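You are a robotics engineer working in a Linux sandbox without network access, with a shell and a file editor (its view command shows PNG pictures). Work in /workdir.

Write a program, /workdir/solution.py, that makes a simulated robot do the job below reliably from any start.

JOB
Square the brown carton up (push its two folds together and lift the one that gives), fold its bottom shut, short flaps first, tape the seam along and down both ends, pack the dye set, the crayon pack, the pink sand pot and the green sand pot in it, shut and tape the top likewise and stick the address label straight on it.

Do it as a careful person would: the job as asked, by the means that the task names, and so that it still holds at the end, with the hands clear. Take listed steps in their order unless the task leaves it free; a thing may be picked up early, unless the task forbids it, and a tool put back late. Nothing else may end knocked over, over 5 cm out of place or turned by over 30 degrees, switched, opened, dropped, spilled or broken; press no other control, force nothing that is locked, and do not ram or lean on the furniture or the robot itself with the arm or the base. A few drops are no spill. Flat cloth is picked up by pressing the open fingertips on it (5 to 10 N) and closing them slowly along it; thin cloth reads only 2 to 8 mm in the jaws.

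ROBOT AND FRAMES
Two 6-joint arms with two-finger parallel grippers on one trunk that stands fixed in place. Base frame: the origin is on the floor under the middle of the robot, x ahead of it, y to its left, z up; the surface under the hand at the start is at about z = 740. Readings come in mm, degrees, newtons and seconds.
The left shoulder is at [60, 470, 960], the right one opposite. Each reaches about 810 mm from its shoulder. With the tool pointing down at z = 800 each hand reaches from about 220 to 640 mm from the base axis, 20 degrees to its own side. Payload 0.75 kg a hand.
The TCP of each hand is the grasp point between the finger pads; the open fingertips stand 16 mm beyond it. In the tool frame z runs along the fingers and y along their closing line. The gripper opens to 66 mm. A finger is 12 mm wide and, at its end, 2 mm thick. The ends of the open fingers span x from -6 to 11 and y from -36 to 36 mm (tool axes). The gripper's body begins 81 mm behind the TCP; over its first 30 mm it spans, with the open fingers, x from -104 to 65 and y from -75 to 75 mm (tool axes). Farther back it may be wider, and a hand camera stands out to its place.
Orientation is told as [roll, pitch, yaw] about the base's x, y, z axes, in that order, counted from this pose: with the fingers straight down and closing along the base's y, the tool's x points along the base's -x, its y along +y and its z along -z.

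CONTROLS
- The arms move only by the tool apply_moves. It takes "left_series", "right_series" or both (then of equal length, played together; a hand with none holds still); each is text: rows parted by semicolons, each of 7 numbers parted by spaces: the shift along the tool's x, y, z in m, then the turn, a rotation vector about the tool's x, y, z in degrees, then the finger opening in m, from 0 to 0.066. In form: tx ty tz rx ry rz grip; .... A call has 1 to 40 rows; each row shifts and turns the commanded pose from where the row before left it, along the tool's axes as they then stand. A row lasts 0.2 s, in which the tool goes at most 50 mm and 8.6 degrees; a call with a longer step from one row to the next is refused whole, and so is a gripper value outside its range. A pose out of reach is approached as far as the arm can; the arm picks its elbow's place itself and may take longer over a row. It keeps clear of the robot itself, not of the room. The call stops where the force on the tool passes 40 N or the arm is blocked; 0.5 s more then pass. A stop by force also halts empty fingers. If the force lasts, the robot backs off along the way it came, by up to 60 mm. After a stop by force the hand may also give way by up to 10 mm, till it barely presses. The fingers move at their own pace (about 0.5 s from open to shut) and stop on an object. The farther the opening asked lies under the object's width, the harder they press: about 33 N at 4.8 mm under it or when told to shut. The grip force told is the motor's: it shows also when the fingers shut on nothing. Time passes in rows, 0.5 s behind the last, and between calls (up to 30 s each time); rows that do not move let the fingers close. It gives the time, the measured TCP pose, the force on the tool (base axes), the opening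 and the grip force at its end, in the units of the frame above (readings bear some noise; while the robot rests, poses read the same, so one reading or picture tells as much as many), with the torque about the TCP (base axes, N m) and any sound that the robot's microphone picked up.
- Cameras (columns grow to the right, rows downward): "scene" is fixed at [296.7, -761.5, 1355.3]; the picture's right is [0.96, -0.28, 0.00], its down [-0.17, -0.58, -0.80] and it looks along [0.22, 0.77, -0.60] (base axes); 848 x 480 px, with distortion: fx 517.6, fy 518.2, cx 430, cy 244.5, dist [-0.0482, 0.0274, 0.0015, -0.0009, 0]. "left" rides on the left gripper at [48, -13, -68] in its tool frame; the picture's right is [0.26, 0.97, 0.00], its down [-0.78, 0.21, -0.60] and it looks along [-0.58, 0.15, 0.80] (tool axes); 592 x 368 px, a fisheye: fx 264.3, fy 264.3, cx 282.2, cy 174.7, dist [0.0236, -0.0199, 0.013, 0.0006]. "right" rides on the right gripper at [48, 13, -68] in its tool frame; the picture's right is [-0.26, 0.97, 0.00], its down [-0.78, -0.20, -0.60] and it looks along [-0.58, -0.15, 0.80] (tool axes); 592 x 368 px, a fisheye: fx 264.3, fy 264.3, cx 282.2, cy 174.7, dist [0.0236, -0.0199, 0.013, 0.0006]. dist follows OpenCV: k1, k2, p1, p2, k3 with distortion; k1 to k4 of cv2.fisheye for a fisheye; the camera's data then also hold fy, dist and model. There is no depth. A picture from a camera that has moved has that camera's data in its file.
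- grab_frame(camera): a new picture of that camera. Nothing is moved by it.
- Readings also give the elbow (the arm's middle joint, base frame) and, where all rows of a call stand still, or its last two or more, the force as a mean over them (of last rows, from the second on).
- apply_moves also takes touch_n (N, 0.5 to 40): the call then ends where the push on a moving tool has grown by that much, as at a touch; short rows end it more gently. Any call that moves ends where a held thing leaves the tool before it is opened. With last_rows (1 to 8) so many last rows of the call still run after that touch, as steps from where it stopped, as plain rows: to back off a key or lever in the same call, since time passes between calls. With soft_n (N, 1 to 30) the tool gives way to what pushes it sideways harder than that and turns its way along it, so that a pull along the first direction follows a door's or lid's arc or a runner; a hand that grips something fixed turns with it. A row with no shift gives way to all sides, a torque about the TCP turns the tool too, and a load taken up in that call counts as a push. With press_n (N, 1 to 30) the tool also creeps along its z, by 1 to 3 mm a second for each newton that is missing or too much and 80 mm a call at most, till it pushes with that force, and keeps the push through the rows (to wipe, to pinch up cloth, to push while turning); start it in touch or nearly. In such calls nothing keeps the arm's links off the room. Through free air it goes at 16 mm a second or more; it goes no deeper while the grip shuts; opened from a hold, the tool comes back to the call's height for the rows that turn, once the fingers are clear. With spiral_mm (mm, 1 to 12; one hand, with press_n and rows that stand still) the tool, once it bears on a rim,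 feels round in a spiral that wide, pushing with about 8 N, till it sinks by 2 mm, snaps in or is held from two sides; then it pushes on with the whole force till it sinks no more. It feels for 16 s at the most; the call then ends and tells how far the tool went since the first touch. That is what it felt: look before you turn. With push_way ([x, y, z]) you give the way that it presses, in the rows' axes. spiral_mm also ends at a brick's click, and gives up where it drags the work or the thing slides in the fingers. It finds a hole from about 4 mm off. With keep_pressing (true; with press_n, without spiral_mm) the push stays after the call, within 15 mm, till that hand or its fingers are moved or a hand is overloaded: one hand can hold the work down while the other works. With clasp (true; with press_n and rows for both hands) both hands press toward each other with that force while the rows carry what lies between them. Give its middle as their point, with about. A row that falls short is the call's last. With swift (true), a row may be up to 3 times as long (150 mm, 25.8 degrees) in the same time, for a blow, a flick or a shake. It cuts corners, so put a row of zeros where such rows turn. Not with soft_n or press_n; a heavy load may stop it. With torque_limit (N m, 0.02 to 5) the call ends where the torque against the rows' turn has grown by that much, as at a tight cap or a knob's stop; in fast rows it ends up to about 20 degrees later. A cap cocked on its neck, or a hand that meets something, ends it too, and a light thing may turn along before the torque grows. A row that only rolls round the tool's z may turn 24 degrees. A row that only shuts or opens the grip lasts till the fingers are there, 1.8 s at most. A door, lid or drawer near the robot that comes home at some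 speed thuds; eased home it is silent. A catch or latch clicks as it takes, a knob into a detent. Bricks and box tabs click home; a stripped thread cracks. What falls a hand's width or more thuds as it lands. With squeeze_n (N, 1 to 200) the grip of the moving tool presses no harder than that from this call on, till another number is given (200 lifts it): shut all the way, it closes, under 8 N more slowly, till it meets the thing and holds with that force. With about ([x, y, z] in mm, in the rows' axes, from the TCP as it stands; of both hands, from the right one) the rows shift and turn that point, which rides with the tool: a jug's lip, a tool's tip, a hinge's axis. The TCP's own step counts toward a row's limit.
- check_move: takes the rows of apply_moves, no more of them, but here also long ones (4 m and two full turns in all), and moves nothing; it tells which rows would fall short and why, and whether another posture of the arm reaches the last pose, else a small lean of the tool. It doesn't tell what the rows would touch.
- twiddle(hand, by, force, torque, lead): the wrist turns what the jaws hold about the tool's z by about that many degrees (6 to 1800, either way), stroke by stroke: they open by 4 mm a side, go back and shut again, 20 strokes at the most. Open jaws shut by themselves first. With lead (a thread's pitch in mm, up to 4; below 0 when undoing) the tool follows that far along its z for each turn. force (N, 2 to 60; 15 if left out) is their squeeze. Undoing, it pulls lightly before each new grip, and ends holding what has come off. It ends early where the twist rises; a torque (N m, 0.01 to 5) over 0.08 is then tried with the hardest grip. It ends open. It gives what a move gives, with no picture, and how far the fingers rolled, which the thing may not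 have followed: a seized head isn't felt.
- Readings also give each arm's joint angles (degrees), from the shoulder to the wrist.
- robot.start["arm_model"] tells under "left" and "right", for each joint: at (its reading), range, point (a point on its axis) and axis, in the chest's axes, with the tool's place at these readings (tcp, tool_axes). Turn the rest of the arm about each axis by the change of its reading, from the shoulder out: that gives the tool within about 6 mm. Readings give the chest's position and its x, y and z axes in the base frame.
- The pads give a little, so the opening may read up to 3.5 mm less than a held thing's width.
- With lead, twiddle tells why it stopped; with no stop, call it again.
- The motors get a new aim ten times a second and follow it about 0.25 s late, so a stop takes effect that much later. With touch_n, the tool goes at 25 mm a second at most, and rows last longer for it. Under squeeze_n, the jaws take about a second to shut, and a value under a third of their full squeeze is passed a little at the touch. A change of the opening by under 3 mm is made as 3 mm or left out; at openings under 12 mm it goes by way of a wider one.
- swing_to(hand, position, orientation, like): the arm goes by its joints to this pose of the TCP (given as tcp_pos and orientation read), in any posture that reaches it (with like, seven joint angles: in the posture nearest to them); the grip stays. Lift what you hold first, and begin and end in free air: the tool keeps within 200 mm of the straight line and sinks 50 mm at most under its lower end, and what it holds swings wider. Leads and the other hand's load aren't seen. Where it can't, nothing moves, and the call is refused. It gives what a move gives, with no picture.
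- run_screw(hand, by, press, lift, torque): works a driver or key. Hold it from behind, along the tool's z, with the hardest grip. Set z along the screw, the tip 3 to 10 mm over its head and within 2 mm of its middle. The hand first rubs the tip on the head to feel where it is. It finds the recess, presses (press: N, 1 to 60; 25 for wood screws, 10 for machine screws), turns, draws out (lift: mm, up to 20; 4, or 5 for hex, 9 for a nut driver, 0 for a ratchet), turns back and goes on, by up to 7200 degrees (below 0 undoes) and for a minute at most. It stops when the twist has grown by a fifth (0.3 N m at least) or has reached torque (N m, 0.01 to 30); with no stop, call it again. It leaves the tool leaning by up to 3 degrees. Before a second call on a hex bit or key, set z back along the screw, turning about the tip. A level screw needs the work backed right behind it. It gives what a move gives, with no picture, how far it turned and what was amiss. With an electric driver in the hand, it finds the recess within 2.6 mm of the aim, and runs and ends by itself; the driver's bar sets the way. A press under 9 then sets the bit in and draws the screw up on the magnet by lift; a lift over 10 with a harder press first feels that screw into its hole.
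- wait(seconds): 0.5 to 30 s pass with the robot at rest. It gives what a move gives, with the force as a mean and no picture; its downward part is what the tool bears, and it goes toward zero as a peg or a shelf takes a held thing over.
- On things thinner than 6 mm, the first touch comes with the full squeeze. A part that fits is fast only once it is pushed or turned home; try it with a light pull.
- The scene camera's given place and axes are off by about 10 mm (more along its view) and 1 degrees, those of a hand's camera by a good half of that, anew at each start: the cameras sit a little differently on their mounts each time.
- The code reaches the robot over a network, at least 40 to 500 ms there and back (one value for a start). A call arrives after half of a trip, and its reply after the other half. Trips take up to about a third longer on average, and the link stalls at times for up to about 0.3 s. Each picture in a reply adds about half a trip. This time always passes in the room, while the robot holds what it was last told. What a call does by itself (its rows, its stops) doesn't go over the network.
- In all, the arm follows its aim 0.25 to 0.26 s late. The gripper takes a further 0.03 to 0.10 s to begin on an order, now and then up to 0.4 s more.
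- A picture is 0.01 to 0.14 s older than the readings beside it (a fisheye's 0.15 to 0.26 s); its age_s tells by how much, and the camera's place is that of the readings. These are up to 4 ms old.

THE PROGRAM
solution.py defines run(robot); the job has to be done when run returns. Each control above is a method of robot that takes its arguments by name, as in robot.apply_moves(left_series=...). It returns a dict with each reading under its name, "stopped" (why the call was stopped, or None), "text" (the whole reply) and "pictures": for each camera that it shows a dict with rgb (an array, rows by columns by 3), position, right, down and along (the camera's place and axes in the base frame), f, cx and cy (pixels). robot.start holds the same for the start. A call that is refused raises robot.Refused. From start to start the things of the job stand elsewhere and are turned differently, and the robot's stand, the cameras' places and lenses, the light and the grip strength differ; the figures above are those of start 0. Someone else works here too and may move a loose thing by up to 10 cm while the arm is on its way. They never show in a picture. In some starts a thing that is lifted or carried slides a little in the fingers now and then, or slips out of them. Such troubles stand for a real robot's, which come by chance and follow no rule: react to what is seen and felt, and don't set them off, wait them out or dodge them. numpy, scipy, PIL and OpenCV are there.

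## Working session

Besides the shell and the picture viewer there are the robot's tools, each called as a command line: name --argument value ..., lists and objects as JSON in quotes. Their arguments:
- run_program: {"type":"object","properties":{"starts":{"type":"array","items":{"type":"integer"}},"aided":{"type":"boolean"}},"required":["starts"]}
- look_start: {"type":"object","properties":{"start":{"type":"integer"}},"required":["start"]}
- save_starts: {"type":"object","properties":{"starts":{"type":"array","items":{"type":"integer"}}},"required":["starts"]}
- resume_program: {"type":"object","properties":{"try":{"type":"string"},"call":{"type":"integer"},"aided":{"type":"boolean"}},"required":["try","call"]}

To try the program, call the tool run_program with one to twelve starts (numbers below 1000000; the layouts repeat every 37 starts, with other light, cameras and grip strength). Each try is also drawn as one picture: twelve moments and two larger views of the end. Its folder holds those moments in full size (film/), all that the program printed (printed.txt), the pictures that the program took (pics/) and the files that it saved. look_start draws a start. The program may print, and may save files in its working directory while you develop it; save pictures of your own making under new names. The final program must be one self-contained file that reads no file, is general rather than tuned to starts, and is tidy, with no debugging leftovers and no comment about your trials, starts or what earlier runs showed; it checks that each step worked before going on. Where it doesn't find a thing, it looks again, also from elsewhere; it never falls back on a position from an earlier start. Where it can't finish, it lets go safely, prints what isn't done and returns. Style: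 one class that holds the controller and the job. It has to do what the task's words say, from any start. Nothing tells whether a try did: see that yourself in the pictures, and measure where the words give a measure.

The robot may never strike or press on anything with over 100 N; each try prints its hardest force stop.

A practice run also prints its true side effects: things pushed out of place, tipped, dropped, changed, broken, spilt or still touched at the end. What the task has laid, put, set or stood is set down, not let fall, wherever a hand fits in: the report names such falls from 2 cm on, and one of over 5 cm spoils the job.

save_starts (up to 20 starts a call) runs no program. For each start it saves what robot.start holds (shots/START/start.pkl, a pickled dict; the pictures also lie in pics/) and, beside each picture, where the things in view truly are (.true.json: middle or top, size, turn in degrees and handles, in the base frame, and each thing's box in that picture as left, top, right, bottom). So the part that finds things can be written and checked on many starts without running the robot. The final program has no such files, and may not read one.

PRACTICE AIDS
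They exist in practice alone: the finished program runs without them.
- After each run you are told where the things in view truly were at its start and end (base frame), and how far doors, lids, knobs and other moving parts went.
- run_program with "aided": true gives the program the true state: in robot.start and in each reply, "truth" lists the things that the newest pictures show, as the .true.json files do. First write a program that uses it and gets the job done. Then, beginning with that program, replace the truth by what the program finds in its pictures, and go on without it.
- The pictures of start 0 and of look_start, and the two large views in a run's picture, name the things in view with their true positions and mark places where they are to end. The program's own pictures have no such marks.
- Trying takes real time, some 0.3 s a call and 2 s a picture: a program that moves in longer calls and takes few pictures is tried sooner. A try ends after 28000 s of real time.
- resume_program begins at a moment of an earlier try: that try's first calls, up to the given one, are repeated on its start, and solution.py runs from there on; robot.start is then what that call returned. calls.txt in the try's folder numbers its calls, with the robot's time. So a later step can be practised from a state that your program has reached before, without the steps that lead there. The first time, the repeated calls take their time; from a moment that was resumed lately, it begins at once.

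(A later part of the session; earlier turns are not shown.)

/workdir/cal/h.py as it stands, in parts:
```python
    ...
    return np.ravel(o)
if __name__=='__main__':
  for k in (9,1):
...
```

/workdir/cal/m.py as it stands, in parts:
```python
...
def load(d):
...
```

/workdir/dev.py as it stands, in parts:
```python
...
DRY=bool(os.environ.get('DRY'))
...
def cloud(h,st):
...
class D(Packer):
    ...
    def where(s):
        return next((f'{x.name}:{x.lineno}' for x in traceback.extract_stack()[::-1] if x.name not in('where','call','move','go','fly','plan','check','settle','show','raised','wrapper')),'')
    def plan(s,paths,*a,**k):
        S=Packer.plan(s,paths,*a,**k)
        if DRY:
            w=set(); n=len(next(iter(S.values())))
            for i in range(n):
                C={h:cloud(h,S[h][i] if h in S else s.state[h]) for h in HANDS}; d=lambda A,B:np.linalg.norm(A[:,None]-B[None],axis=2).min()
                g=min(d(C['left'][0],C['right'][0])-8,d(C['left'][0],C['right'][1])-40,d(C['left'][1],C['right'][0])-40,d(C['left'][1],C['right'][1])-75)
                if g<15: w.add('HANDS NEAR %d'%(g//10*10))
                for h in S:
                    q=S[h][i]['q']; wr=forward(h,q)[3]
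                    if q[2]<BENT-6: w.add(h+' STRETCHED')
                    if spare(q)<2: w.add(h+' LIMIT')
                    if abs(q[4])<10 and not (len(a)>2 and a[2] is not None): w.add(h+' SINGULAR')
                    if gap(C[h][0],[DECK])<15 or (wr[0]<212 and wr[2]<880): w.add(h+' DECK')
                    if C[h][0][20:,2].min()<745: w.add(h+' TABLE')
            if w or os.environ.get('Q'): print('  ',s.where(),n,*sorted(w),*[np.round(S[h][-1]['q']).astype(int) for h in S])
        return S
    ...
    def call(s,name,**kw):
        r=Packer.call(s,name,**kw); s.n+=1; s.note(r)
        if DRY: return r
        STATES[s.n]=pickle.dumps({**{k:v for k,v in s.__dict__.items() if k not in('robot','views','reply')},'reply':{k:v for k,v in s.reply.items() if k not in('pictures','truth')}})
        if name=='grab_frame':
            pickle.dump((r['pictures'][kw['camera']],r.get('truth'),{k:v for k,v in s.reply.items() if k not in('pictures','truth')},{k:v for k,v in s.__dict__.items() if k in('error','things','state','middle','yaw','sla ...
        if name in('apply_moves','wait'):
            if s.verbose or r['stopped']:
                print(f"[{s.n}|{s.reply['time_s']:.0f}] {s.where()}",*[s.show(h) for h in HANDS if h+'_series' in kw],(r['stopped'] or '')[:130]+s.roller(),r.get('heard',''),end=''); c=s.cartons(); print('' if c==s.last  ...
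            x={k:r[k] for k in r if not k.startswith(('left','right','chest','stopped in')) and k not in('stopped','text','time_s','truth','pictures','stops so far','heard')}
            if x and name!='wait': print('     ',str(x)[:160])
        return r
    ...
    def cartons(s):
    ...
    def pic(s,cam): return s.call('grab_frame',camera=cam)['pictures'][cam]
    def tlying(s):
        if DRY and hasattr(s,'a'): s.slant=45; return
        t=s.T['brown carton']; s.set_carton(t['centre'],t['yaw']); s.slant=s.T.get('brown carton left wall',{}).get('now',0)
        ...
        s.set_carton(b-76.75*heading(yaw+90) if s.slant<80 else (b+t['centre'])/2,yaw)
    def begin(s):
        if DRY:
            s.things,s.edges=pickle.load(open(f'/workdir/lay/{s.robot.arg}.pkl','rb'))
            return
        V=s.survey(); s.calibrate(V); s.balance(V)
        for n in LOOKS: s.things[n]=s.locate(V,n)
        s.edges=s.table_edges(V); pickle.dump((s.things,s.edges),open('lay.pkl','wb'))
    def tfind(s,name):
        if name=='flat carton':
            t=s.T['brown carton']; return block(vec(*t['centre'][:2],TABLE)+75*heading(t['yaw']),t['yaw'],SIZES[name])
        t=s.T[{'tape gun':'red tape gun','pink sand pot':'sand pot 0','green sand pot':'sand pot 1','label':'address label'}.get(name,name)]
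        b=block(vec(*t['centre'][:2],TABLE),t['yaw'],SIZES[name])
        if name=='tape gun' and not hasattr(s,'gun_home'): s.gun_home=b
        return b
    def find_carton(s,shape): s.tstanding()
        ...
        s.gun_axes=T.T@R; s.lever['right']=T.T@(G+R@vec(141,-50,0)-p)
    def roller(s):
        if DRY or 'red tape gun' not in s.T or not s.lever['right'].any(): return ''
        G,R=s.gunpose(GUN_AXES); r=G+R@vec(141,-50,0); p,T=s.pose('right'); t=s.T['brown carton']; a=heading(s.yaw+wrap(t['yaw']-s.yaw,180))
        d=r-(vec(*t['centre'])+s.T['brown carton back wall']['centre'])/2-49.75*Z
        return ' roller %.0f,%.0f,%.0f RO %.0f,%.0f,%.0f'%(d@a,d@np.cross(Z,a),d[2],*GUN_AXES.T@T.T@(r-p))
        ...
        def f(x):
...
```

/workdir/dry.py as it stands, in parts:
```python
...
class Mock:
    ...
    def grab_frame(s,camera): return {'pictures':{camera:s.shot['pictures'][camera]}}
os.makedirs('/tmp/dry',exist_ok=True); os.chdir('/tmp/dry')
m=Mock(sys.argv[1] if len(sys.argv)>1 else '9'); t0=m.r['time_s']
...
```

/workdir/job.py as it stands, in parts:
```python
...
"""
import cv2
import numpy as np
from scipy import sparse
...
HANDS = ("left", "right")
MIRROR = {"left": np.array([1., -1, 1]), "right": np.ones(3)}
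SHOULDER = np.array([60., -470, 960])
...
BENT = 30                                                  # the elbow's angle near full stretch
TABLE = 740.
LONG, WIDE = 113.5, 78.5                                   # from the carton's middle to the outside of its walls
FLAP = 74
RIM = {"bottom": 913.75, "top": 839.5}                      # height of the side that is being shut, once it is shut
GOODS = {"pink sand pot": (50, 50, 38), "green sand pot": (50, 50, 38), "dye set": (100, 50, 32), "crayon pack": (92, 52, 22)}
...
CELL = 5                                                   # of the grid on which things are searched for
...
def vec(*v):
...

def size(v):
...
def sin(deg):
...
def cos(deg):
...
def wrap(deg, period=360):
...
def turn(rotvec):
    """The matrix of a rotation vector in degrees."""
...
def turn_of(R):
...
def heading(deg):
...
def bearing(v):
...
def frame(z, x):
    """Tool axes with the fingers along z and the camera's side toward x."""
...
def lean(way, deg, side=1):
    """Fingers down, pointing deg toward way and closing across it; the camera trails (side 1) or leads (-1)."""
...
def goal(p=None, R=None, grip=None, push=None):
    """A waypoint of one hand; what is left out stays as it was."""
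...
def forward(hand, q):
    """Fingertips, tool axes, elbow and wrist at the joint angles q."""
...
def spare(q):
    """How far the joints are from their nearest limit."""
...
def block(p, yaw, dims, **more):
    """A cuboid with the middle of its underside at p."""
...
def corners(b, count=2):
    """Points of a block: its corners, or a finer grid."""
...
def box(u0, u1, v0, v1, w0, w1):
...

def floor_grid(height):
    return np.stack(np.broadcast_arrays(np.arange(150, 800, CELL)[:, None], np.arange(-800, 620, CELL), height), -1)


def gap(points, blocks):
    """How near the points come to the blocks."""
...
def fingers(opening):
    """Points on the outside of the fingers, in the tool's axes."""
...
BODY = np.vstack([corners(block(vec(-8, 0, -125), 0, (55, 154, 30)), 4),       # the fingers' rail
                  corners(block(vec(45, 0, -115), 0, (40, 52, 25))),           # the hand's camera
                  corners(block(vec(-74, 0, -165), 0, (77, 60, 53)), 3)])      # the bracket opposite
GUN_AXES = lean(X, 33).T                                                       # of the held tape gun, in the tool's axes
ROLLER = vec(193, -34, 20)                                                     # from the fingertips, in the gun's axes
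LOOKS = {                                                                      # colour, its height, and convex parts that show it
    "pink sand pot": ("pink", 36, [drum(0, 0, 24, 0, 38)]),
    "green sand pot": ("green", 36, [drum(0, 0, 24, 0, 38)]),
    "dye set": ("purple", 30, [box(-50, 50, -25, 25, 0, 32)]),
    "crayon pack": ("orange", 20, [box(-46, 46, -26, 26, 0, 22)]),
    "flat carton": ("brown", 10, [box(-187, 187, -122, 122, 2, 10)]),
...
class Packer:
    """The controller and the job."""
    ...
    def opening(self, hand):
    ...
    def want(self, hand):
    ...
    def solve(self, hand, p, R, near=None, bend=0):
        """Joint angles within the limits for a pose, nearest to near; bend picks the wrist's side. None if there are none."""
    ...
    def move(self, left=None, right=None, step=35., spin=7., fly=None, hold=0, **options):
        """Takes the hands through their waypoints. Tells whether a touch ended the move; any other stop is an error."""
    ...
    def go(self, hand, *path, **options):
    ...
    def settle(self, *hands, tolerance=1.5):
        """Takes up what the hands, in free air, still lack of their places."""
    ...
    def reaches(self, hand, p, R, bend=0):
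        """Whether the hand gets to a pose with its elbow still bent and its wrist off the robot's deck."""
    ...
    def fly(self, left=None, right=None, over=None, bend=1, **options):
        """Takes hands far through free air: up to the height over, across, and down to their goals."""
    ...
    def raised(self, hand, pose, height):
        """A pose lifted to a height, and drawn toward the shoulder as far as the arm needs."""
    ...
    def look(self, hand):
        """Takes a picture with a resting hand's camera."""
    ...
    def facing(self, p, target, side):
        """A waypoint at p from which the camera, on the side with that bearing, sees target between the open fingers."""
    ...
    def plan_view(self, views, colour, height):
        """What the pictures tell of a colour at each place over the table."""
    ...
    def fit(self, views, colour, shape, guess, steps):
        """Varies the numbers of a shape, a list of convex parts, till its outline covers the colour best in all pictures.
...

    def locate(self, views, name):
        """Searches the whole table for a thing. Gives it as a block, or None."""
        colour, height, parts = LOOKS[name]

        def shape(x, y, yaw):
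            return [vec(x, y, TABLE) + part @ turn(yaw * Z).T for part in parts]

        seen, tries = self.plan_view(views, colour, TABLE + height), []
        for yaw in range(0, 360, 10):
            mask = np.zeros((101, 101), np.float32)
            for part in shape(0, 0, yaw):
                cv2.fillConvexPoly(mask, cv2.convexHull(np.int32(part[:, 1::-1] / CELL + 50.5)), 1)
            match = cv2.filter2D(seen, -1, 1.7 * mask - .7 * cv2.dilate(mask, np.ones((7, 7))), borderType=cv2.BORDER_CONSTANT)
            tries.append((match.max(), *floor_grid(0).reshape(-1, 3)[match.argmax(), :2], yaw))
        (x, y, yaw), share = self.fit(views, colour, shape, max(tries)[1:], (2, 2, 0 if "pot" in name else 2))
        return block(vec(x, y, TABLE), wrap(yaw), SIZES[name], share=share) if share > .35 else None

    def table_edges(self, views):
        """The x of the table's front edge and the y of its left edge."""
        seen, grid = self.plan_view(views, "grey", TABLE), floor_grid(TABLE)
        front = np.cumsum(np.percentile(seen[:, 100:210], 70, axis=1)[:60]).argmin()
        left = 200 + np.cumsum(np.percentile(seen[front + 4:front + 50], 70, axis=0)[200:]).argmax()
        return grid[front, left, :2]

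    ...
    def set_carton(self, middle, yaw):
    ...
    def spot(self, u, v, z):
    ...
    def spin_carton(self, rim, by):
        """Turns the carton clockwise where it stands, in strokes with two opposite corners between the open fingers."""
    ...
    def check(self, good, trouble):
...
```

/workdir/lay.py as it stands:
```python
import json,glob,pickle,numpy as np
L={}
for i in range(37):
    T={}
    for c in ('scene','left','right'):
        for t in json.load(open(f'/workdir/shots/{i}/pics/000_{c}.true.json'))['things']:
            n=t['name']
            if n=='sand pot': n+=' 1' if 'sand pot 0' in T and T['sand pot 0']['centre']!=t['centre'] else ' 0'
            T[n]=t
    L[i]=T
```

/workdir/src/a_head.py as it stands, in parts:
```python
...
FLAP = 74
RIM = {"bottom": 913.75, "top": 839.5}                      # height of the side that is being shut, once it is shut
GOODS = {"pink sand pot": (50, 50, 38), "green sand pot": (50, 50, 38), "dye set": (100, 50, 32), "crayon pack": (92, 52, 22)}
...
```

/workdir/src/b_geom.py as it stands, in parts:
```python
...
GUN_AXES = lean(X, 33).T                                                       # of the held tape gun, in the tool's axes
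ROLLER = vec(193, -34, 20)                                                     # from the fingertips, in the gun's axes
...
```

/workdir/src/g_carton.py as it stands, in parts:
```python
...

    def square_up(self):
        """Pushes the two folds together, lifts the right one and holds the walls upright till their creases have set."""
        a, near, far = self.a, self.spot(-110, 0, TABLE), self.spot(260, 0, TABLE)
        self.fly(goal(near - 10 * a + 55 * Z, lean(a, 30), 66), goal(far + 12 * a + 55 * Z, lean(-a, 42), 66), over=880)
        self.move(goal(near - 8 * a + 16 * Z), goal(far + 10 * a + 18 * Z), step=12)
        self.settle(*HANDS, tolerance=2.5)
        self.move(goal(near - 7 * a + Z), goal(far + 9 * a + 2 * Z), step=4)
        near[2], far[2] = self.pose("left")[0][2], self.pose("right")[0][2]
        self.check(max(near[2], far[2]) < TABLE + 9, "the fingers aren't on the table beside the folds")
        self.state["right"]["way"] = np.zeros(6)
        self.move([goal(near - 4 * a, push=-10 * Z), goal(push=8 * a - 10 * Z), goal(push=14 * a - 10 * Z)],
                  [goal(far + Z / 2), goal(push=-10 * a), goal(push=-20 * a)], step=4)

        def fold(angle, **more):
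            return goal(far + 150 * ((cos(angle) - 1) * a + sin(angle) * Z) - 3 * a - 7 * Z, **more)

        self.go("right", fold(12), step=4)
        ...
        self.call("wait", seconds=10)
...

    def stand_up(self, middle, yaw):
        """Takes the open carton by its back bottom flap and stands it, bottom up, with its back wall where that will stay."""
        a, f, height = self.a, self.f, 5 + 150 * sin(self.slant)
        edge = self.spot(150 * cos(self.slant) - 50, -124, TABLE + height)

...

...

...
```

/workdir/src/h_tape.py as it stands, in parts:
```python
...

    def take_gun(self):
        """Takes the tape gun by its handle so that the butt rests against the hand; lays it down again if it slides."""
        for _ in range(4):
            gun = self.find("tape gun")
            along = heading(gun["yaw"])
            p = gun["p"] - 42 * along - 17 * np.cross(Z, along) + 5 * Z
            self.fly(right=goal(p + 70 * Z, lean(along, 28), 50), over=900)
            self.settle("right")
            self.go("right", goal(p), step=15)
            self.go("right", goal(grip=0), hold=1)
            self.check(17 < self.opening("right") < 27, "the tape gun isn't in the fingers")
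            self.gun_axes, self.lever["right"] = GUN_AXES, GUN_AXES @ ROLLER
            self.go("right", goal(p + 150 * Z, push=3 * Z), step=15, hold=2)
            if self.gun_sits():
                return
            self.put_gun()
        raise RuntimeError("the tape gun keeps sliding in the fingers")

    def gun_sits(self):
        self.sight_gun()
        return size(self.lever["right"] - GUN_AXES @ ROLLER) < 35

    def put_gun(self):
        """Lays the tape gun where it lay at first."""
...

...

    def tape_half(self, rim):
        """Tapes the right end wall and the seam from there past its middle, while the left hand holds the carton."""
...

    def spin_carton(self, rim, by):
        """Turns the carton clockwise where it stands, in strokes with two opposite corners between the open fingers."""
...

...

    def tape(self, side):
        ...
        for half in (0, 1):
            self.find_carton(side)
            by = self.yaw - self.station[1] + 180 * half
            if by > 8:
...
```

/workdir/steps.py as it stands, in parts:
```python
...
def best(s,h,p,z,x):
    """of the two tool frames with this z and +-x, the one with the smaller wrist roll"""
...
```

View /workdir/v/a.png

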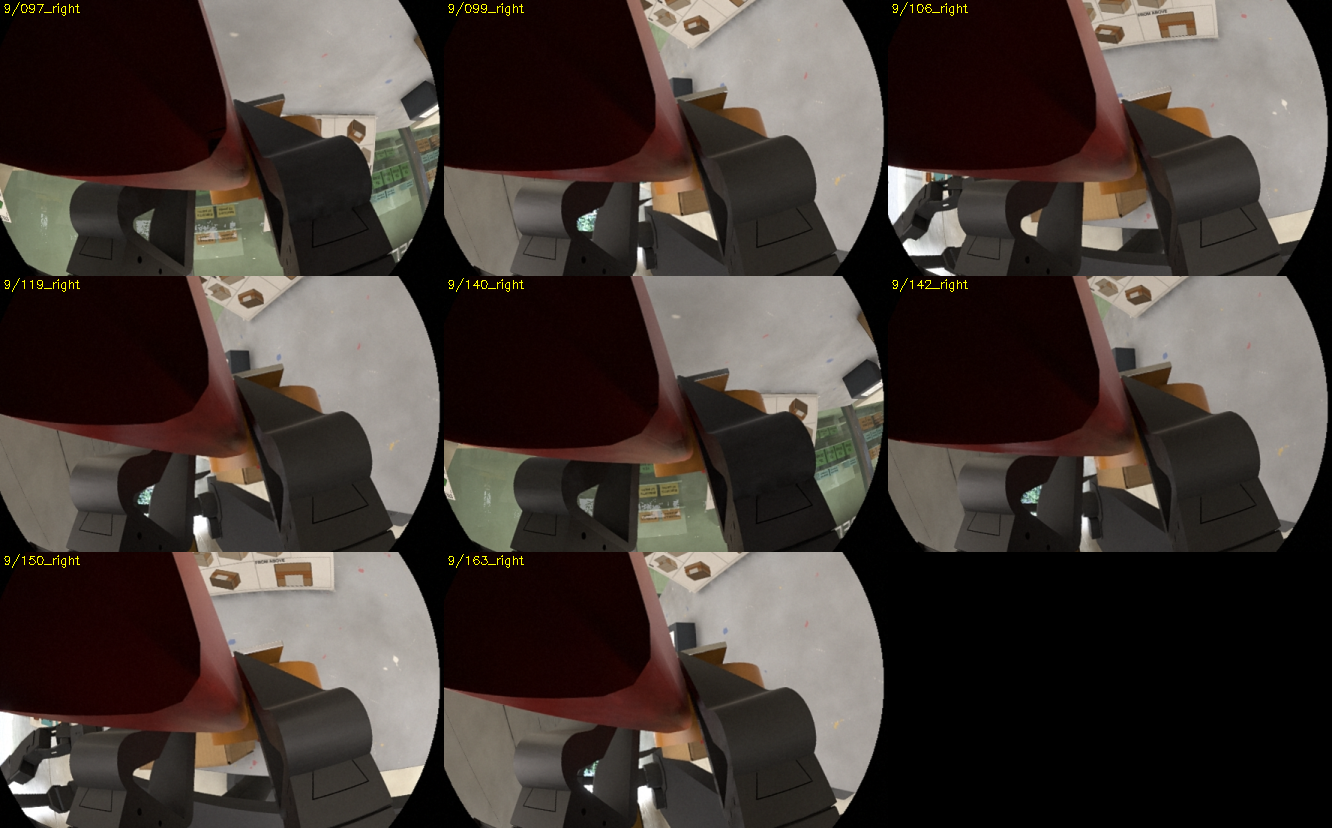

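```bash
cd /workdir
python3 - <<'E'
import re
def sub(f,a,b):
    s=open(f).read(); assert a in s,(f,a); open(f,'w').write(s.replace(a,b,1))
sub('src/b_geom.py','''def floor_grid(height):''','''def tube(slant, low, high):
    """The carton's four walls, about the middle of the back one."""
    ring = vec((112, 0), (-112, 0), (-112 - 150 * cos(slant), -155 * sin(slant)), (112 - 150 * cos(slant), -155 * sin(slant)))
    return vec(*[[(*ring[k], z) for k in (i - 1, i) for z in (low, high)] for i in range(4)])


def carton_parts(form, angle):
    """The carton from its middle on the table: lying or standing with walls aslant, or square with its long flaps raised."""
    if form == "lying":
        return (tube(angle, -122, 122) + (150 * cos(angle), 155 * sin(angle) + 2, 0))[..., [0, 2, 1]]
    if form == "standing":
        return tube(angle, 0, 246) + (0, 77, 0)
    high, inner = RIM[form] - TABLE, max(77 - FLAP * cos(angle), 0)
    return [np.vstack([box(-LONG, LONG, -WIDE, WIDE, 0, high), box(-109, 109, -inner, inner, high, high + FLAP * sin(angle))])]


def floor_grid(height):''')
s=open('src/f_find.py').read()
i=s.index('    def locate'); j=s.index('    def table_edges')
s=s[:i]+'''    def locate(self, views, name, within=np.inf):
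        """Searches for a thing, within a distance of where it was. Notes and gives it as a block, or gives None."""
        colour, height, parts = LOOKS[name]

        def shape(x, y, yaw):
            return [vec(x, y, TABLE) + part @ turn(yaw * Z).T for part in parts]

        seen, places, tries = self.plan_view(views, colour, TABLE + height), floor_grid(TABLE).reshape(-1, 3), []
        near = np.linalg.norm(places - self.things.get(name, {"p": O})["p"], axis=1) < within
        for yaw in range(0, 360, 10):
            mask = np.zeros((101, 101), np.float32)
            for part in shape(0, 0, yaw):
                cv2.fillConvexPoly(mask, cv2.convexHull(np.int32(part[:, 1::-1] / CELL + 50.5)), 1)
            match = cv2.filter2D(seen, -1, 1.7 * mask - .7 * cv2.dilate(mask, np.ones((7, 7))), borderType=cv2.BORDER_CONSTANT).ravel()[near]
            tries.append((match.max(), *places[near][match.argmax(), :2], yaw))
        (x, y, yaw), share = self.fit(views, colour, shape, max(tries)[1:], (2, 2, 0 if "pot" in name else 2))
        if share < .35:
            return None
        yaw = wrap(yaw) if name == "tape gun" else wrap(yaw + 60, 180) - 60 if name == "flat carton" else wrap(yaw + 90, 180) - 90
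        self.things[name] = block(vec(x, y, TABLE), yaw, SIZES[name])
        return self.things[name]

    def search(self, hand, name):
        """Looks for a thing from high over the hand's half of the table."""
        views, m = [], MIRROR[hand]
        for y, side in ((-450, 150), (-280, 200), (-130, 230)):
            self.fly(**{hand: self.facing(m * vec(330, y, 1050), m * vec(440, y, TABLE), m[1] * side)}, over=1040, hold=2)
            views.append(self.look(hand))
        thing = self.locate(views, name)
        self.check(thing, f"the {name} isn't to be seen")
        return thing

    def hover(self, hand, name, pose, over):
        """Takes a hand to its waypoint pose(thing) over a thing, anew till it sees the thing still there. Gives the thing."""
        for _ in range(4):
            before = self.things[name]
            self.fly(**{hand: pose(before)}, over=over, hold=2)
            thing = self.locate([self.look(hand)], name, 130) or self.search(hand, name)
            if size(pose(thing)["p"] - self.want(hand)) < 12:
                self.go(hand, pose(thing))
                self.settle(hand)
                return thing
        raise RuntimeError(f"the {name} doesn't keep its place")

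    def find_carton(self, form, angle):
        """Looks at the carton from both ends and corrects its place. Gives the angle of its walls or of its long flaps."""
        def shape(x, y, yaw, angle):
            return [vec(x, y, TABLE) + part @ turn(yaw * Z).T for part in carton_parts(form, angle)]

        points, views = np.vstack(shape(*self.middle[:2], self.yaw, angle)), []
        top = points[:, 2].max()
        centre = vec(*points.mean(0)[:2], top - 70)
        for aside in (-50, 20):
            self.fly(*[self.facing(centre + k * 190 * self.a + aside * self.f + 170 * Z, centre, bearing(k * self.a - self.f))
                       for k in (-1, 1)], over=top + 60, hold=2)
            views += map(self.look, HANDS)
            (x, y, yaw, angle), share = self.fit(views, "brown", shape, (*self.middle[:2], self.yaw, angle), (2, 2, 1, 2))
            if share > .7:
                break
        self.check(share > .6, "the carton isn't where and as it should be")
        self.set_carton(vec(x, y), yaw)
        return angle

'''+s[j:]
open('src/f_find.py','w').write(s)
E
cat > src/i_pack.py <<'E'

    # ------------------------------------------------------------------ the goods

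    def turn_over(self, middle):
        """Clasps the carton by its end walls, rolls it over in the air and sets it on its taped bottom at middle."""
        start, end = 850, RIM["bottom"] + TABLE - 850

        def both(off, z, tilt, roll, push=0):
            ways = self.a, -self.a
            return [goal(self.middle - (LONG + off) * w + z * Z,
                         turn(tilt * np.cross(Z, w)) @ turn(roll * self.a) @ frame(w, Z), 66, push * w) for w in ways]

        self.fly(*both(45, 900, 35, 0), over=960)
        self.move(*map(list, zip(both(15, start, 24, 0))), step=15)
        self.settle(*HANDS, tolerance=2.5)
        self.move(*map(list, zip(both(2, start, 24, 0, 2), both(2, start, 24, 0, 9))), step=5)
        self.move(*map(list, zip(both(2, start + 30, 16, 0, 9), both(2, 925, 0, 0, 9))), step=10, spin=3)
        self.check(max(map(self.lack, HANDS)) < 20, "the carton isn't between the hands")
        self.move(*map(list, zip(*[both(2, 925, 0, roll, 9) for roll in range(30, 181, 30)])), spin=5)
        self.set_carton(middle, self.yaw)
        self.move(*map(list, zip(both(2, 925, 0, 180, 9), both(2, end + 50, 10, 180, 9), both(2, end + 12, 22, 180, 9))), step=12, spin=3)
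        self.move(*map(list, zip(both(2, end - 1, 24, 180, 9), both(2, end - 1, 24, 180, 3), both(25, end + 3, 24, 180))), step=5)
        self.move(*both(60, 930, 40, 180))

    def others(self, name):
        return [thing for key, thing in self.things.items() if key != name]

    def grip_on(self, name, thing, angle, tilt, shift, lift=0):
        """A waypoint with the open fingers round a thing's upper sides, leaning by tilt toward angle, shift ahead of its middle."""
        way = heading(angle + (0 if "pot" in name else thing["yaw"]))
        return goal(thing["p"] + shift * way + (thing["dims"][2] - (19 if "pot" in name else 15) + lift) * Z, lean(way, tilt), 66)

    def ease(self, hand, name, *poses):
        """How well a hand gets to some poses, by its room from all but one thing and by its joints' reserve; below 0 if it doesn't."""
        if not all(self.reaches(hand, g["p"], g["R"], 1) for g in poses):
            return -99
        joints = [self.solve(hand, g["p"], g["R"], bend=1) for g in poses]
        room = min(gap(g["p"] + np.vstack([fingers(g["grip"]), BODY]) @ g["R"].T, self.others(name)) for g in poses)
        return min(room - 4, 12) + min(min(q[2] - BENT, spare(q), q[4] - 15, 25) for q in joints) / 5 - 50 * (room < 4)

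    def best_grip(self, name, tilts, shifts, hands=HANDS):
        """The ease, hand, angle, tilt and shift of the best way to take a thing."""
        thing, found = self.things[name], []
        for hand, angle, tilt, shift in product(hands, range(0, 360, 20 if "pot" in name else 180), tilts, shifts):
            ease = self.ease(hand, name, *(self.grip_on(name, thing, angle, tilt, shift, lift) for lift in (0, 65)))
            found.append((ease - abs(tilt - 20) / 20 - abs(shift) / 20 - 2 * (hand == "right"), hand, angle, tilt, shift))
        return max(found)

    def take(self, name, hand, *grip):
        """Takes a thing up and tells whether it is in the fingers."""
        way = self.grip_on(name, self.things[name], *grip)["R"][:, 2]

        def pose(thing, lift=65):
            turned = heading(grip[0] + thing["yaw"]) @ way < 0 and "pot" not in name
            return self.grip_on(name, {**thing, "yaw": thing["yaw"] + 180 * turned}, *grip, lift)

        thing = self.hover(hand, name, pose, 950)
        self.go(hand, pose(thing, 0), step=12)
        self.go(hand, goal(grip=thing["dims"][1] - 7), hold=2)
        self.go(hand, goal(pose(thing, 60)["p"]), step=12)
        return self.holds(hand, name)

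    def holds(self, hand, name):
        return self.opening(hand) > GOODS[name][1] - 5.5

    def set_down(self, hand, name, pose, over):
        """Carries a thing to a waypoint and lets go of it there. Tells whether it was still in the fingers."""
        above = goal(vec(*pose["p"][:2], over), pose["R"])
        self.fly(**{hand: above}, over=over, step=25)
        self.settle(hand)
        held = self.holds(hand, name)
        if held:
            self.go(hand, goal(pose["p"] + 30 * Z), step=20)
            self.go(hand, goal(pose["p"]), step=8, hold=1)
        self.go(hand, goal(grip=62), hold=1)
        self.go(hand, above, step=20)
        return held

    def park(self, name, zones):
        """Moves a thing to a free place outside the zones, from which it can be packed."""
        _, hand, *grip = self.best_grip(name, (10, 20, 30, 40), (0,) if "pot" in name else (-20, 0, 20))
        shoulder, found = MIRROR[hand] * SHOULDER, []
        for x, y in product(np.arange(self.edges[0] + 55, 560, 20), np.arange(-420, self.edges[1] - 40, 20)):
            place = block(vec(x, y, TABLE), bearing(vec(x, y, 0) - shoulder), GOODS[name])
            room = min(gap(corners(place, 4), self.others(name)) - 25, gap(corners(place, 4), zones) - 5)
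            found.append((min(room, 20) - abs(size((place["p"] - shoulder)[:2]) - 440) / 20 - 99 * (room < 0), len(found), place))
        for _, _, place in sorted(found)[::-1]:
            pose = self.grip_on(name, place, place["yaw"] * ("pot" in name), *grip[1:])
            if self.ease(hand, name, pose, {**pose, "p": pose["p"] + 100 * Z}) > 5:
                break
        if self.take(name, hand, *grip) and self.set_down(hand, name, pose, 890):
            self.things[name] = place

    def pack(self, name):
        """Puts a thing in its place in the carton, clear of the short flaps' sweep. Tells whether it got there."""
        u, v, base, way, tilt, shift = STOWED[name]
        _, hand, *grip = self.best_grip(name, (tilt,), (shift,))
        height = self.grip_on(name, self.things[name], *grip)["p"][2]
        pose = goal(self.spot(u, v + shift, base + height), turn(-u / 4 * self.f) @ lean(way * self.f, tilt))
        return self.take(name, hand, *grip) and self.set_down(hand, name, pose, 943)

    def shove(self, distance):
        """Pushes the packed carton along its seam with the left hand's open fingers."""
        p = self.spot(-LONG - 5, 0, 800)
        self.fly(goal(p - 25 * self.a + 125 * Z, lean(self.a, 28), 66), over=930)
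        self.go("left", goal(p - 20 * self.a), step=20)
        self.go("left", goal(p), goal(p + distance * self.a, push=2 * self.a), step=8)
        self.go("left", goal(p + (distance - 25) * self.a, push=O), goal(p + (distance - 30) * self.a + 130 * Z), step=20)
        self.set_carton(self.middle + distance * self.a, self.yaw)

    # ------------------------------------------------------------------ the label

    def edgewise(self, p, way, dip, side, grip):
        """A waypoint with one finger over the other, pointing toward way and dipping."""
        return goal(p, frame(cos(dip) * way - sin(dip) * Z, side * np.cross(Z, way)), grip)

    def peel(self, label, dip, side):
        """The waypoints by which a finger scoops up the label's overhanging end till the other meets it, and peels it off."""
        way = heading(label["yaw"] + 90)
        crease = label["p"] + 75 * Z - 19 * way
        ahead, up = cos(dip) * way - sin(dip) * Z, sin(dip) * way + cos(dip) * Z
        scoop = [(crease - 38 * (cos(t * dip) * way - sin(t * dip) * Z) + 21 * ahead + 17 * (1 - t) * up, 34 * (1 - t)) for t in (0, .5, 1)]
        first, last = scoop[0][0] - 3 * Z, scoop[2][0]
        path = [(first - 25 * way + 70 * Z, 34), (first - 25 * way, 34), (first, 34), *scoop[1:],
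                (last - 20 * way + 20 * Z, 0), (last - 40 * way + 110 * Z, 0)]
        return [self.edgewise(p, way, dip, side, grip) for p, grip in path]

    def take_label(self):
        """Peels the label off its feeder. Gives the hand and its camera's side."""
        _, hand, dip, side = max((self.ease(h, "feeder", *self.peel(self.things["label"], dip, side)[1:]) + dip / 10, h, dip, side)
                                 for h, dip, side in product(HANDS, (55, 48, 40, 32), (1, -1)))
        path = self.peel(self.hover(hand, "label", lambda label: self.peel(label, dip, side)[0], 960), dip, side)
        self.go(hand, path[1], step=15)
        self.settle(hand)
        self.go(hand, path[2], step=5)
        self.go(hand, *path[3:5], step=3, hold=3)
        self.go(hand, *path[5:], step=8)
        return hand, side

    def stick_label(self):
        """Lays the label along the front top flap, far end first; the other hand holds it down and presses it on."""
        hand, side = self.take_label()
        other, way = ("right", self.a) if hand == "left" else ("left", -self.a)
        far = self.spot(0, -33, RIM["top"]) + 57 * way

        def lay(back, up, grip=0):
            return self.edgewise(far - back * way + up * Z, way, 55, side, grip)

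        def press(back, tilt):
            p = far - back * way
            self.go(other, goal(self.want(other) + 12 * Z, push=O), goal(p + 12 * Z, lean(-way, tilt)), step=12)
            self.go(other, goal(p + Z, push=-4 * Z), goal(push=-9 * Z), step=4, hold=1)

        self.fly(**{hand: lay(38, 110), other: goal(far + 90 * way + 80 * Z, lean(-way, 44), 44)}, over=RIM["top"] + 125)
        self.settle(hand)
        self.go(hand, lay(38, 80), lay(58, 52), lay(76, 30), lay(84, 15), step=6)
        self.go(other, goal(far - 10 * way + 15 * Z), step=15)
        self.settle(other)
        press(19, 44)
        press(50, 44)
        self.go(hand, lay(86, 15, 12), hold=2)
        self.go(hand, lay(102, 9, 12), lay(135, 12, 12), lay(170, 80, 12), step=5)
        for back in (70, 86, 104):
            press(back, 40)
        self.go(other, goal(self.want(other) + 60 * Z, push=O), step=15)
E
python3 - <<'E'
def sub(f,a,b):
    s=open(f).read(); assert a in s,(f,a); open(f,'w').write(s.replace(a,b,1))
sub('src/a_head.py','import cv2\n','from itertools import product\n\nimport cv2\n')
sub('src/a_head.py','SIZES =','''STOWED = {                                                 # u, v and height in the carton; the hand's lean along f, and its shift
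    "crayon pack": (42, 16, 10, 1, 30, 28), "dye set": (-11, 13, 6, 1, 27, 28),
    "pink sand pot": (-7, 41, 37, 1, 12, 0), "green sand pot": (-7, -17, 37, -1, 12, 0)}
SIZES =''')
sub('src/b_geom.py','ROLLER = vec(193, -34, 20) ','ROLLER = vec(189, -32, 9)  ')
sub('src/b_geom.py','GUN_AXES = lean(X, 33).T ','GUN_AXES = lean(X, 29).T ')
E
python3 -c "
from job import *
print(turn_of(lean(X,33)@lean(X,29).T))"; grep -n 'gun rot' dev.py
```

```text
[ 0. -4.  0.]
100:        G,R=s.gunpose(s.gun_axes); p,T=s.pose('right'); print('   gun rot',turn_of(GUN_AXES.T@T.T@R))
```

```bash
cd /workdir; python3 - <<'E'
def sub(f,a,b):
    s=open(f).read(); assert a in s,(f,a); open(f,'w').write(s.replace(a,b,1))
sub('src/b_geom.py','ROLLER = vec(189, -32, 9)  ','ROLLER = vec(188, -32, 22) ')
sub('src/b_geom.py','GUN_AXES = lean(X, 29).T ','GUN_AXES = lean(X, 37).T ')
s=open('src/h_tape.py').read()
i=s.index('    def take_gun'); j=s.index('    def put_gun')
s=s[:i]+'''    def take_gun(self):
        """Takes the tape gun by its handle so that the butt rests against the hand; lays it down again if it slides."""
        def over(gun, lift=75):
            along = heading(gun["yaw"])
            return goal(gun["p"] - 42 * along - 17 * np.cross(Z, along) + (5 + lift) * Z, lean(along, 28), 50)

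        for _ in range(4):
            p = over(self.hover("right", "tape gun", over, 900), 0)["p"]
            self.go("right", goal(p), step=15)
            self.go("right", goal(grip=0), hold=1)
            self.check(17 < self.opening("right") < 27, "the tape gun isn't in the fingers")
            self.gun_axes, self.lever["right"] = GUN_AXES, GUN_AXES @ ROLLER
            self.go("right", goal(p + 150 * Z, push=3 * Z), step=15, hold=2)
            if self.gun_sits():
                return
            self.put_gun()
        raise RuntimeError("the tape gun keeps sliding in the fingers")

    def gun_sits(self):
        self.sight_gun()
        return 17 < self.opening("right") < 27

'''+s[j:]
s=s.replace('''            self.find_carton(side)
            by =''','''            self.find_carton(side, 25 * (1 - half))
            by =''').replace('''                self.find_carton(side)
''','''                self.find_carton(side, 25 * (1 - half))
''')
open('src/h_tape.py','w').write(s)
sub('src/a_head.py','RIM = {"bottom": 913.75, "top": 839.5}                      # height of the side that is being shut, once it is shut','RIM = {"bottom": 913.75, "top": 839.5, "open": 913.}       # height of the side that is up, once shut; of the open top flaps')
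sub('src/g_carton.py','    def square_up(self):','''    def drag(self, place):
        """Slides the flat carton toward a place under the fingertips: under both hands' if they reach, which also turn it."""
        flat = self.things["flat carton"]

        def on(hand, t, lift, push=0):
            swing, k = by * (t - .5), 1 if hand == "right" else -1
            p = flat["p"] + t * (place["p"] - flat["p"]) + k * spread * heading(swing - 90) + (10 + lift) * Z
            return goal(p, lean(heading(swing + 55 * k), 20), 66, -push * Z)

        hands, spread, by = HANDS, 95, np.clip(place["yaw"] - flat["yaw"], -45, 45)
        if not all(self.reaches("left", g["p"], g["R"]) for g in (on("left", t, 0) for t in (0, .5, 1))):
            hands, spread, by = HANDS[1:], 0, 0
        self.fly(**{h: on(h, 0, 60) for h in hands}, over=900)
        self.move(**{h: [on(h, 0, 12), on(h, 0, 0, 3), on(h, 0, 0, 7)] for h in hands}, step=8, hold=1)
        self.move(**{h: [on(h, t, 0, 7) for t in (.25, .5, .75, 1)] for h in hands}, step=10, spin=3, hold=2)
        self.move(**{h: [on(h, 1, 15), on(h, 1, 80)] for h in hands}, step=15)
        self.set_carton(place["p"] - 75 * heading(flat["yaw"] + by), flat["yaw"] + by)

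    def square_up(self):''')
sub('src/g_carton.py','def stand_up(self, middle, yaw):','def stand_up(self, slant, middle, yaw):')
s=open('src/g_carton.py').read().replace('self.slant','slant'); open('src/g_carton.py','w').write(s)

s=open('dev.py').read()
i=s.index('    def tlying'); j=s.index('    def begin')
s=s[:i]+s[j:]
i=s.index('    def find_carton'); j=s.index('    def roller')
s=s[:i]+'''    def find_carton(s,form,angle):
        if DRY:
            s.fit=lambda v,c,sh,g,st:(g,1); s.look=lambda h:None
            return Packer.find_carton(s,form,angle)
        g=(*s.middle[:2],s.yaw); a=Packer.find_carton(s,form,angle); t=s.T['brown carton']; b=vec(*s.T['brown carton back wall']['centre']); yaw=s.yaw+wrap(t['yaw']-s.yaw,180)
        c=vec(*t['centre']) if form=='lying' else b-76.75*heading(yaw+90) if form=='standing' else (b+t['centre'])/2
        print('   CARTON',form,'guess',vec(*g),'seen',vec(*s.middle[:2],s.yaw,a),'err',vec(*(s.middle-c)[:2],s.yaw-yaw),'share %.2f'%s.share,s.cartons()); return a
    def fit(s,*a):
        r=Packer.fit(s,*a); s.share=r[1]; return r
    def locate(s,views,name,*a):
        if DRY: return s.things[name]
        b=Packer.locate(s,views,name,*a)
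        if b is None: print('   NOT SEEN',name,'%.2f'%s.share); return b
        try: t=min((s.tfind(n) for n in ([name] if 'pot' not in name else list(GOODS)[:2])),key=lambda t:size(t['p']-b['p'])); e=vec(*(b['p']-t['p'])[:2],0 if 'pot' in name else wrap(b['yaw']-t['yaw'],180))
        except KeyError: e=None
        print('   SEEN',name,vec(*b['p'][:2],b['yaw']),'err',e,'%.2f'%s.share); return b
    def look(s,h):
        if DRY: return None
        v=Packer.look(s,h); pickle.dump((v,s.T,{k:x for k,x in s.__dict__.items() if k in('error','things','state','middle','yaw','lever','grey')},s.where(),s.pose('right')),open(f"{s.n:03d}_{h}.pkl",'wb')); return v
    def sight_gun(s):
        if not DRY: s.look('right'); s.look('left')
    def holds(s,h,n): return DRY or Packer.holds(s,h,n)
    def gun_sits(s): return DRY or Packer.gun_sits(s)
'''+s[j:]
i=s.index("        if name=='grab_frame':"); j=s.index("        if name in('apply_moves','wait')")
s=s[:i]+s[j:]
s=s.replace("""        if name=='tape gun' and not hasattr(s,'gun_home'): s.gun_home=b\n""","")
s=s.replace("'raised','wrapper')","'raised','wrapper','look')")
s=s.replace("            if w or os.environ.get('Q'): print(","            if hasattr(s,'W'): s.W|={x+'@'+s.where().split(':')[0] for x in w}\n            elif w or os.environ.get('Q'): print(")
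open('dev.py','w').write(s)
s=open('dry.py').read()
s=s.replace("os.makedirs('/tmp/dry'","if __name__!='__main__': raise_=None\nelse:\n  os.makedirs('/tmp/dry'")
i=s.index("  os.makedirs"); head,tail=s[:i],s[i:]
tail=tail.replace('\n','\n  ')
open('dry.py','w').write(head+tail)
E
cat > sweep.py <<'E'
import sys,os; sys.path.insert(0,'/workdir')
from dry import *
from dev import *
from multiprocessing import Pool
import io,contextlib
def fresh():
    s=D(Mock('9')); s.W=set(); s.things={'tape gun':block(vec(440,-560,TABLE),10,SIZES['tape gun'])}; s.gun_home=s.things['tape gun']; return s
def tr(s,f):
    e=io.StringIO()
    try:
        with contextlib.redirect_stderr(e): f()
    except RuntimeError as x:
        import traceback; s.W.add('FAIL@'+[x.name for x in traceback.extract_tb(x.__traceback__) if x.name not in('move','go','fly','plan','arc','line','route','<dictcomp>')][-1]+str(x)[3:9])
    if e.getvalue(): s.W.add('AIM')
def station(a):
    x,y,yaw=a; W=set()
    for side in('bottom','top'):
        for st in ('shut','tape'):
            s=fresh(); s.set_carton(vec(x,y),yaw); s.station=(s.middle,yaw)
            tr(s,lambda:getattr(s,st)(side)); W|={side[0]+':'+w for w in s.W}
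    s=fresh(); s.set_carton(vec(x,y),yaw); tr(s,lambda:s.turn_over(s.middle)); W|=s.W
    return a,W
if __name__=='__main__':
    R=Pool(2).map(station,eval(sys.argv[1])); common=set.intersection(*[w for _,w in R]); print('ALL',sorted(common))
    for a,W in R: print(a,'; '.join(sorted(W-common)).replace('HANDS NEAR','HN').replace('left','l').replace('right','r').replace('STRETCHED','STR').replace('find_carton','fc').replace('tape_half','th').replace('spin_carton','spin'))
E
export OMP_NUM_THREADS=1; time python3 sweep.py "[(x,y,-82) for x in (345,375,410,445) for y in (-100,-60,-20,20)]"
```

```text
ALL []
(345, -100, -82) b:FAIL@fold_short l ; b:HN -10@fold_short; b:HN -10@pinch; b:HN 0@fold_short; b:HN 0@pinch; b:HN 10@fold_short; b:HN 10@pinch; b:r LIMIT@put_gun; t:HN -10@fold_short; t:HN -10@pinch; t:HN 0@fold_long; t:HN 0@fold_short; t:HN 0@pinch; t:HN 10@fold_long; t:HN 10@pinch; t:l DECK@spin; t:r DECK@spin; t:r SINGULAR@spin
(345, -60, -82) b:HN 0@fold_long; b:HN 0@fold_short; b:HN 0@pinch; b:HN 10@fold_long; b:HN 10@pinch; t:HN -10@pinch; t:HN 0@fold_long; t:HN 0@pinch; t:HN 10@fold_long; t:HN 10@fold_short; t:HN 10@pinch; t:l DECK@spin; t:r DECK@spin; t:r SINGULAR@spin
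(345, -20, -82) b:HN 0@fold_long; b:HN 10@fold_long; b:HN 10@pinch; t:HN 0@fold_long; t:HN 10@fold_long; t:HN 10@pinch; t:l DECK@spin; t:r DECK@spin
(345, 20, -82) b:HN 0@fold_long; b:HN 10@fold_long; b:HN 10@pinch; l LIMIT@turn_over; t:HN 0@fold_long; t:HN 10@fold_long; t:HN 10@pinch; t:l DECK@spin; t:r DECK@spin
(375, -100, -82) b:FAIL@fold_short l ; b:HN -10@pinch; b:HN 0@fold_short; b:HN 0@pinch; b:HN 10@fold_short; b:HN 10@pinch; t:FAIL@fold_short l ; t:HN 0@pinch; t:HN 10@fold_short; t:HN 10@pinch; t:l DECK@spin; t:r SINGULAR@spin
(375, -60, -82) b:HN 0@fold_long; b:HN 10@fold_long; b:HN 10@fold_short; b:HN 10@pinch; b:l STR@fold_short; t:HN 0@fold_long; t:HN 10@fold_long; t:HN 10@pinch; t:l DECK@spin; t:r SINGULAR@spin
(375, -20, -82) b:HN 0@fold_long; b:HN 10@fold_long; b:HN 10@pinch; t:HN 0@fold_long; t:HN 10@fold_long; t:HN 10@pinch; t:l DECK@spin
(375, 20, -82) b:HN 0@fold_long; b:HN 10@fold_long; b:HN 10@pinch; t:HN 0@fold_long; t:HN 10@fold_long; t:HN 10@pinch; t:l DECK@spin
(410, -100, -82) b:FAIL@fold_short l ; b:FAIL@spin l ; b:HN -10@pinch; b:HN 0@fold_short; b:HN 0@pinch; b:HN 10@fold_short; t:FAIL@fold_short l ; t:HN 0@pinch; t:HN 10@pinch
(410, -60, -82) b:FAIL@fold_short l ; t:HN 0@fold_long; t:HN 10@fold_long; t:HN 10@pinch
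(410, -20, -82) b:FAIL@spin r; b:HN 0@fold_long; b:HN 10@fold_long; b:HN 10@pinch; t:HN 0@fold_long; t:HN 10@fold_long; t:HN 10@pinch
(410, 20, -82) b:AIM; b:FAIL@spin r; b:HN 0@fold_long; b:HN 10@fold_long; b:HN 10@pinch; b:r STR@fold_short; t:FAIL@spin r; t:HN 0@fold_long; t:HN 10@fold_long; t:HN 10@pinch
(445, -100, -82) b:FAIL@fold_short l ; b:FAIL@spin l ; b:HN 10@fold_short; b:HN 10@pinch; t:FAIL@fold_short l ; t:FAIL@spin l 
(445, -60, -82) b:FAIL@fold_short l ; b:FAIL@spin l ; t:FAIL@fold_short l ; t:l STR@fold_short
(445, -20, -82) b:FAIL@fold_short l ; b:FAIL@spin r; t:FAIL@spin r; t:HN 0@fold_long; t:HN 10@fold_long; t:HN 10@pinch
(445, 20, -82) b:FAIL@fold_short r; b:FAIL@spin r; t:FAIL@spin r; t:HN 0@fold_long; t:HN 10@fold_long; t:HN 10@pinch
real	0m33.457s
user	1m5.654s
sys	0m0.181s
```

```bash
cd /workdir; cat > /tmp/a.py <<'E'
import sys; sys.path.insert(0,'/workdir')
from sweep import *
for x in (350,375):
  s=fresh(); s.set_carton(vec(x,-10),-82); P=s.plan; best={}
  def plan(paths,*a,**k):
    S=P(paths,*a,**k)
    for h in S:
        for st in S[h]:
            C=cloud(h,st)[0]; g=[gap(c[None],[DECK]) for c in C] if gap(C,[DECK])<25 else [99]; best[h]=min(best.get(h,(99,)),(round(min(g)),int(np.argmin(g)),st['p'].round().tolist(),forward(h,st['q'])[3].round().tolist()))
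    return S
  s.plan=plan; s.spin_carton(RIM['top'],180); print(best)
exec(open('/workdir/lay.py').read().split('for i in range(37):\n    T=L')[0][:900]) if 0 else None
import json
for i in range(37):
    T={}
    for c in ('scene','left','right'):
        for t in json.load(open(f'/workdir/shots/{i}/pics/000_{c}.true.json'))['things']: T[t['name']]=t
    f=lambda n:'%.0f,%.0f,%.0f'%(*T[n]['centre'][:2],T[n]['yaw']) if n in T else '-'
    print(i,f('address label'),'|',f('brown carton'),'|',f('red tape gun'),end='   ' if i%2==0 else '\n')
E
python3 /tmp/a.py; head -30 ortho.py; head -30 ov.py
```

```text
{'left': (1, 14, [231.0, 46.0, 811.0], [129.0, 43.0, 1002.0]), 'right': (5, 15, [254.0, -100.0, 811.0], [157.0, -129.0, 1002.0])}
{'left': (12, 14, [256.0, 46.0, 811.0], [154.0, 43.0, 1002.0]), 'right': (20, 19, [279.0, -100.0, 811.0], [182.0, -129.0, 1002.0])}
0 578,244,-103 | 464,-141,-104 | -   1 601,114,-89 | 412,-152,-95 | -
2 555,90,-90 | - | -   3 600,49,-67 | 444,-247,-67 | -
4 544,37,-79 | 419,-223,13 | -   5 634,144,-117 | 480,-150,-113 | -
6 642,158,-104 | 478,-139,-80 | -   7 563,171,-92 | 365,30,-54 | -
8 555,140,-90 | 410,-125,-90 | -   9 611,151,-103 | 437,-64,-93 | -
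10 535,58,-63 | 346,-218,-89 | -   11 442,181,-83 | 334,-193,-57 | -
12 548,116,-108 | - | -   13 439,242,-106 | 341,-85,-91 | -
14 633,94,-105 | 471,-189,-79 | -   15 605,240,-90 | 460,-25,-90 | -
16 568,104,-105 | 390,-116,-94 | -   17 517,253,-114 | 371,-139,-82 | -
18 544,111,-77 | 378,-259,-97 | -   19 597,113,-103 | - | -
20 621,102,-56 | - | -   21 634,127,-88 | 518,-209,-85 | -
22 561,207,-104 | 402,-158,-67 | -   23 555,140,-90 | 410,-125,-90 | -
24 522,92,-77 | 367,-237,-97 | -   25 541,58,-101 | 417,-223,-56 | -
26 648,-97,-81 | 460,-268,-63 | 494,-646,10   27 609,137,-113 | 436,-184,-88 | -
28 596,58,-98 | 383,-138,-85 | -   29 555,190,-90 | 410,-75,-90 | -
30 616,40,-91 | - | -   31 655,140,-90 | 510,-125,-90 | -
32 619,85,-79 | 403,-98,-95 | -   33 599,-11,-61 | 499,-232,-55 | -
34 660,109,-106 | 383,-157,-78 | -   35 531,205,-63 | 370,-135,-74 | -
36 555,140,-90 | 410,-125,-90 | -   from lib import *
def ortho(c,x0,x1,y0,y1,z,s=4,grid=20,org=None,yaw=0):
    xs=np.arange(x0,x1,1/s);ys=np.arange(y1,y0,-1/s);gx,gy=np.meshgrid(xs,ys)
    P=np.column_stack([gx.ravel(),gy.ravel(),np.full(gx.size,z)])
    if org is not None: P=P@rot(Z,yaw).T+V(org[0],org[1],0)
    uv=project(c,P).astype(np.float32)
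    im=cv2.remap(c['rgb'],uv[:,0].reshape(gx.shape),uv[:,1].reshape(gx.shape),cv2.INTER_CUBIC)
    im=np.ascontiguousarray(im[...,::-1])
    if grid:
        ov=im.copy()
        for x in np.arange(np.ceil(x0/grid)*grid,x1,grid):
            u=int((x-x0)*s);cv2.line(ov,(u,0),(u,im.shape[0]),(255,255,0),1);cv2.putText(im,str(int(x)),(u+2,12),0,.4,(0,255,255))
        for y in np.arange(np.ceil(y0/grid)*grid,y1,grid):
            v=int((y1-y)*s);cv2.line(ov,(0,v),(im.shape[1],v),(255,255,0),1);cv2.putText(im,str(int(y)),(2,v-2),0,.4,(0,255,255))
        im=cv2.addWeighted(im,.8,ov,.2,0)
    return im
def ld(f): return pickle.load(open(f,'rb'))
def plane(c,O,ex,ey,x0,x1,y0,y1,s=3,grid=20,gain=1.):
    xs=np.arange(x0,x1,1/s);ys=np.arange(y1,y0,-1/s);gx,gy=np.meshgrid(xs,ys)
    P=O+gx.reshape(-1,1)*ex+gy.reshape(-1,1)*ey
    uv=project(c,P).astype(np.float32)
    im=cv2.remap(c['rgb'],uv[:,0].reshape(gx.shape),uv[:,1].reshape(gx.shape),cv2.INTER_CUBIC)
    im=np.ascontiguousarray((255*(im[...,::-1]/255.)**(1/gain)).astype(np.uint8))
    if grid:
        ov=im.copy()
        for x in np.arange(np.ceil(x0/grid)*grid,x1,grid):
            u=int((x-x0)*s);cv2.line(ov,(u,0),(u,im.shape[0]),(255,255,0),1);cv2.putText(im,str(int(x)),(u+2,12),0,.35,(0,255,255))
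        for y in np.arange(np.ceil(y0/grid)*grid,y1,grid):
            v=int((y1-y)*s);cv2.line(ov,(0,v),(im.shape[1],v),(255,255,0),1);cv2.putText(im,str(int(y)),(2,v-2),0,.35,(0,255,255))
        im=cv2.addWeighted(im,.8,ov,.2,0)
import sys,glob,pickle
from lib import *
d=sys.argv[1]; ims=[]
for fn in sorted(glob.glob(d+'/*_left.pkl')):
    c,T,r=pickle.load(open(fn,'rb')); p=V(*r['right_tcp_pos']); R=ori(r['right_orientation'])
    n=unit(p-V(*c['position'])); ax=0 if abs(R[:,0]@n)<abs(R[:,1]@n) else 1
    g=np.mgrid[-30:200:.35,-130:130:.35]; P=p+16*R[:,2]-g[0].reshape(-1,1)*R[:,2]+g[1].reshape(-1,1)*R[:,ax]
    uv=project(c,P).reshape(*g[0].shape,2).astype(np.float32); im=cv2.remap(np.ascontiguousarray(c['rgb']),uv[...,0],uv[...,1],cv2.INTER_CUBIC)
    im=(255*(im/255.)**.5).astype(np.uint8)
    for k in range(-125,130,25): x=int((k+130)/.35); im[::4,x]=(255,255,0); cv2.putText(im,str(k),(x-10,12),0,.4,(255,0,0))
    for k in range(0,200,25): y=int((k+30)/.35); im[y,::4]=(255,255,0); cv2.putText(im,str(k),(0,y),0,.4,(255,0,0))
    cv2.putText(im,'xy'[ax],(30,40),0,1,(255,0,0)); ims.append(im)
cv2.imwrite('v/a.png',np.hstack(ims)[...,::-1])
```

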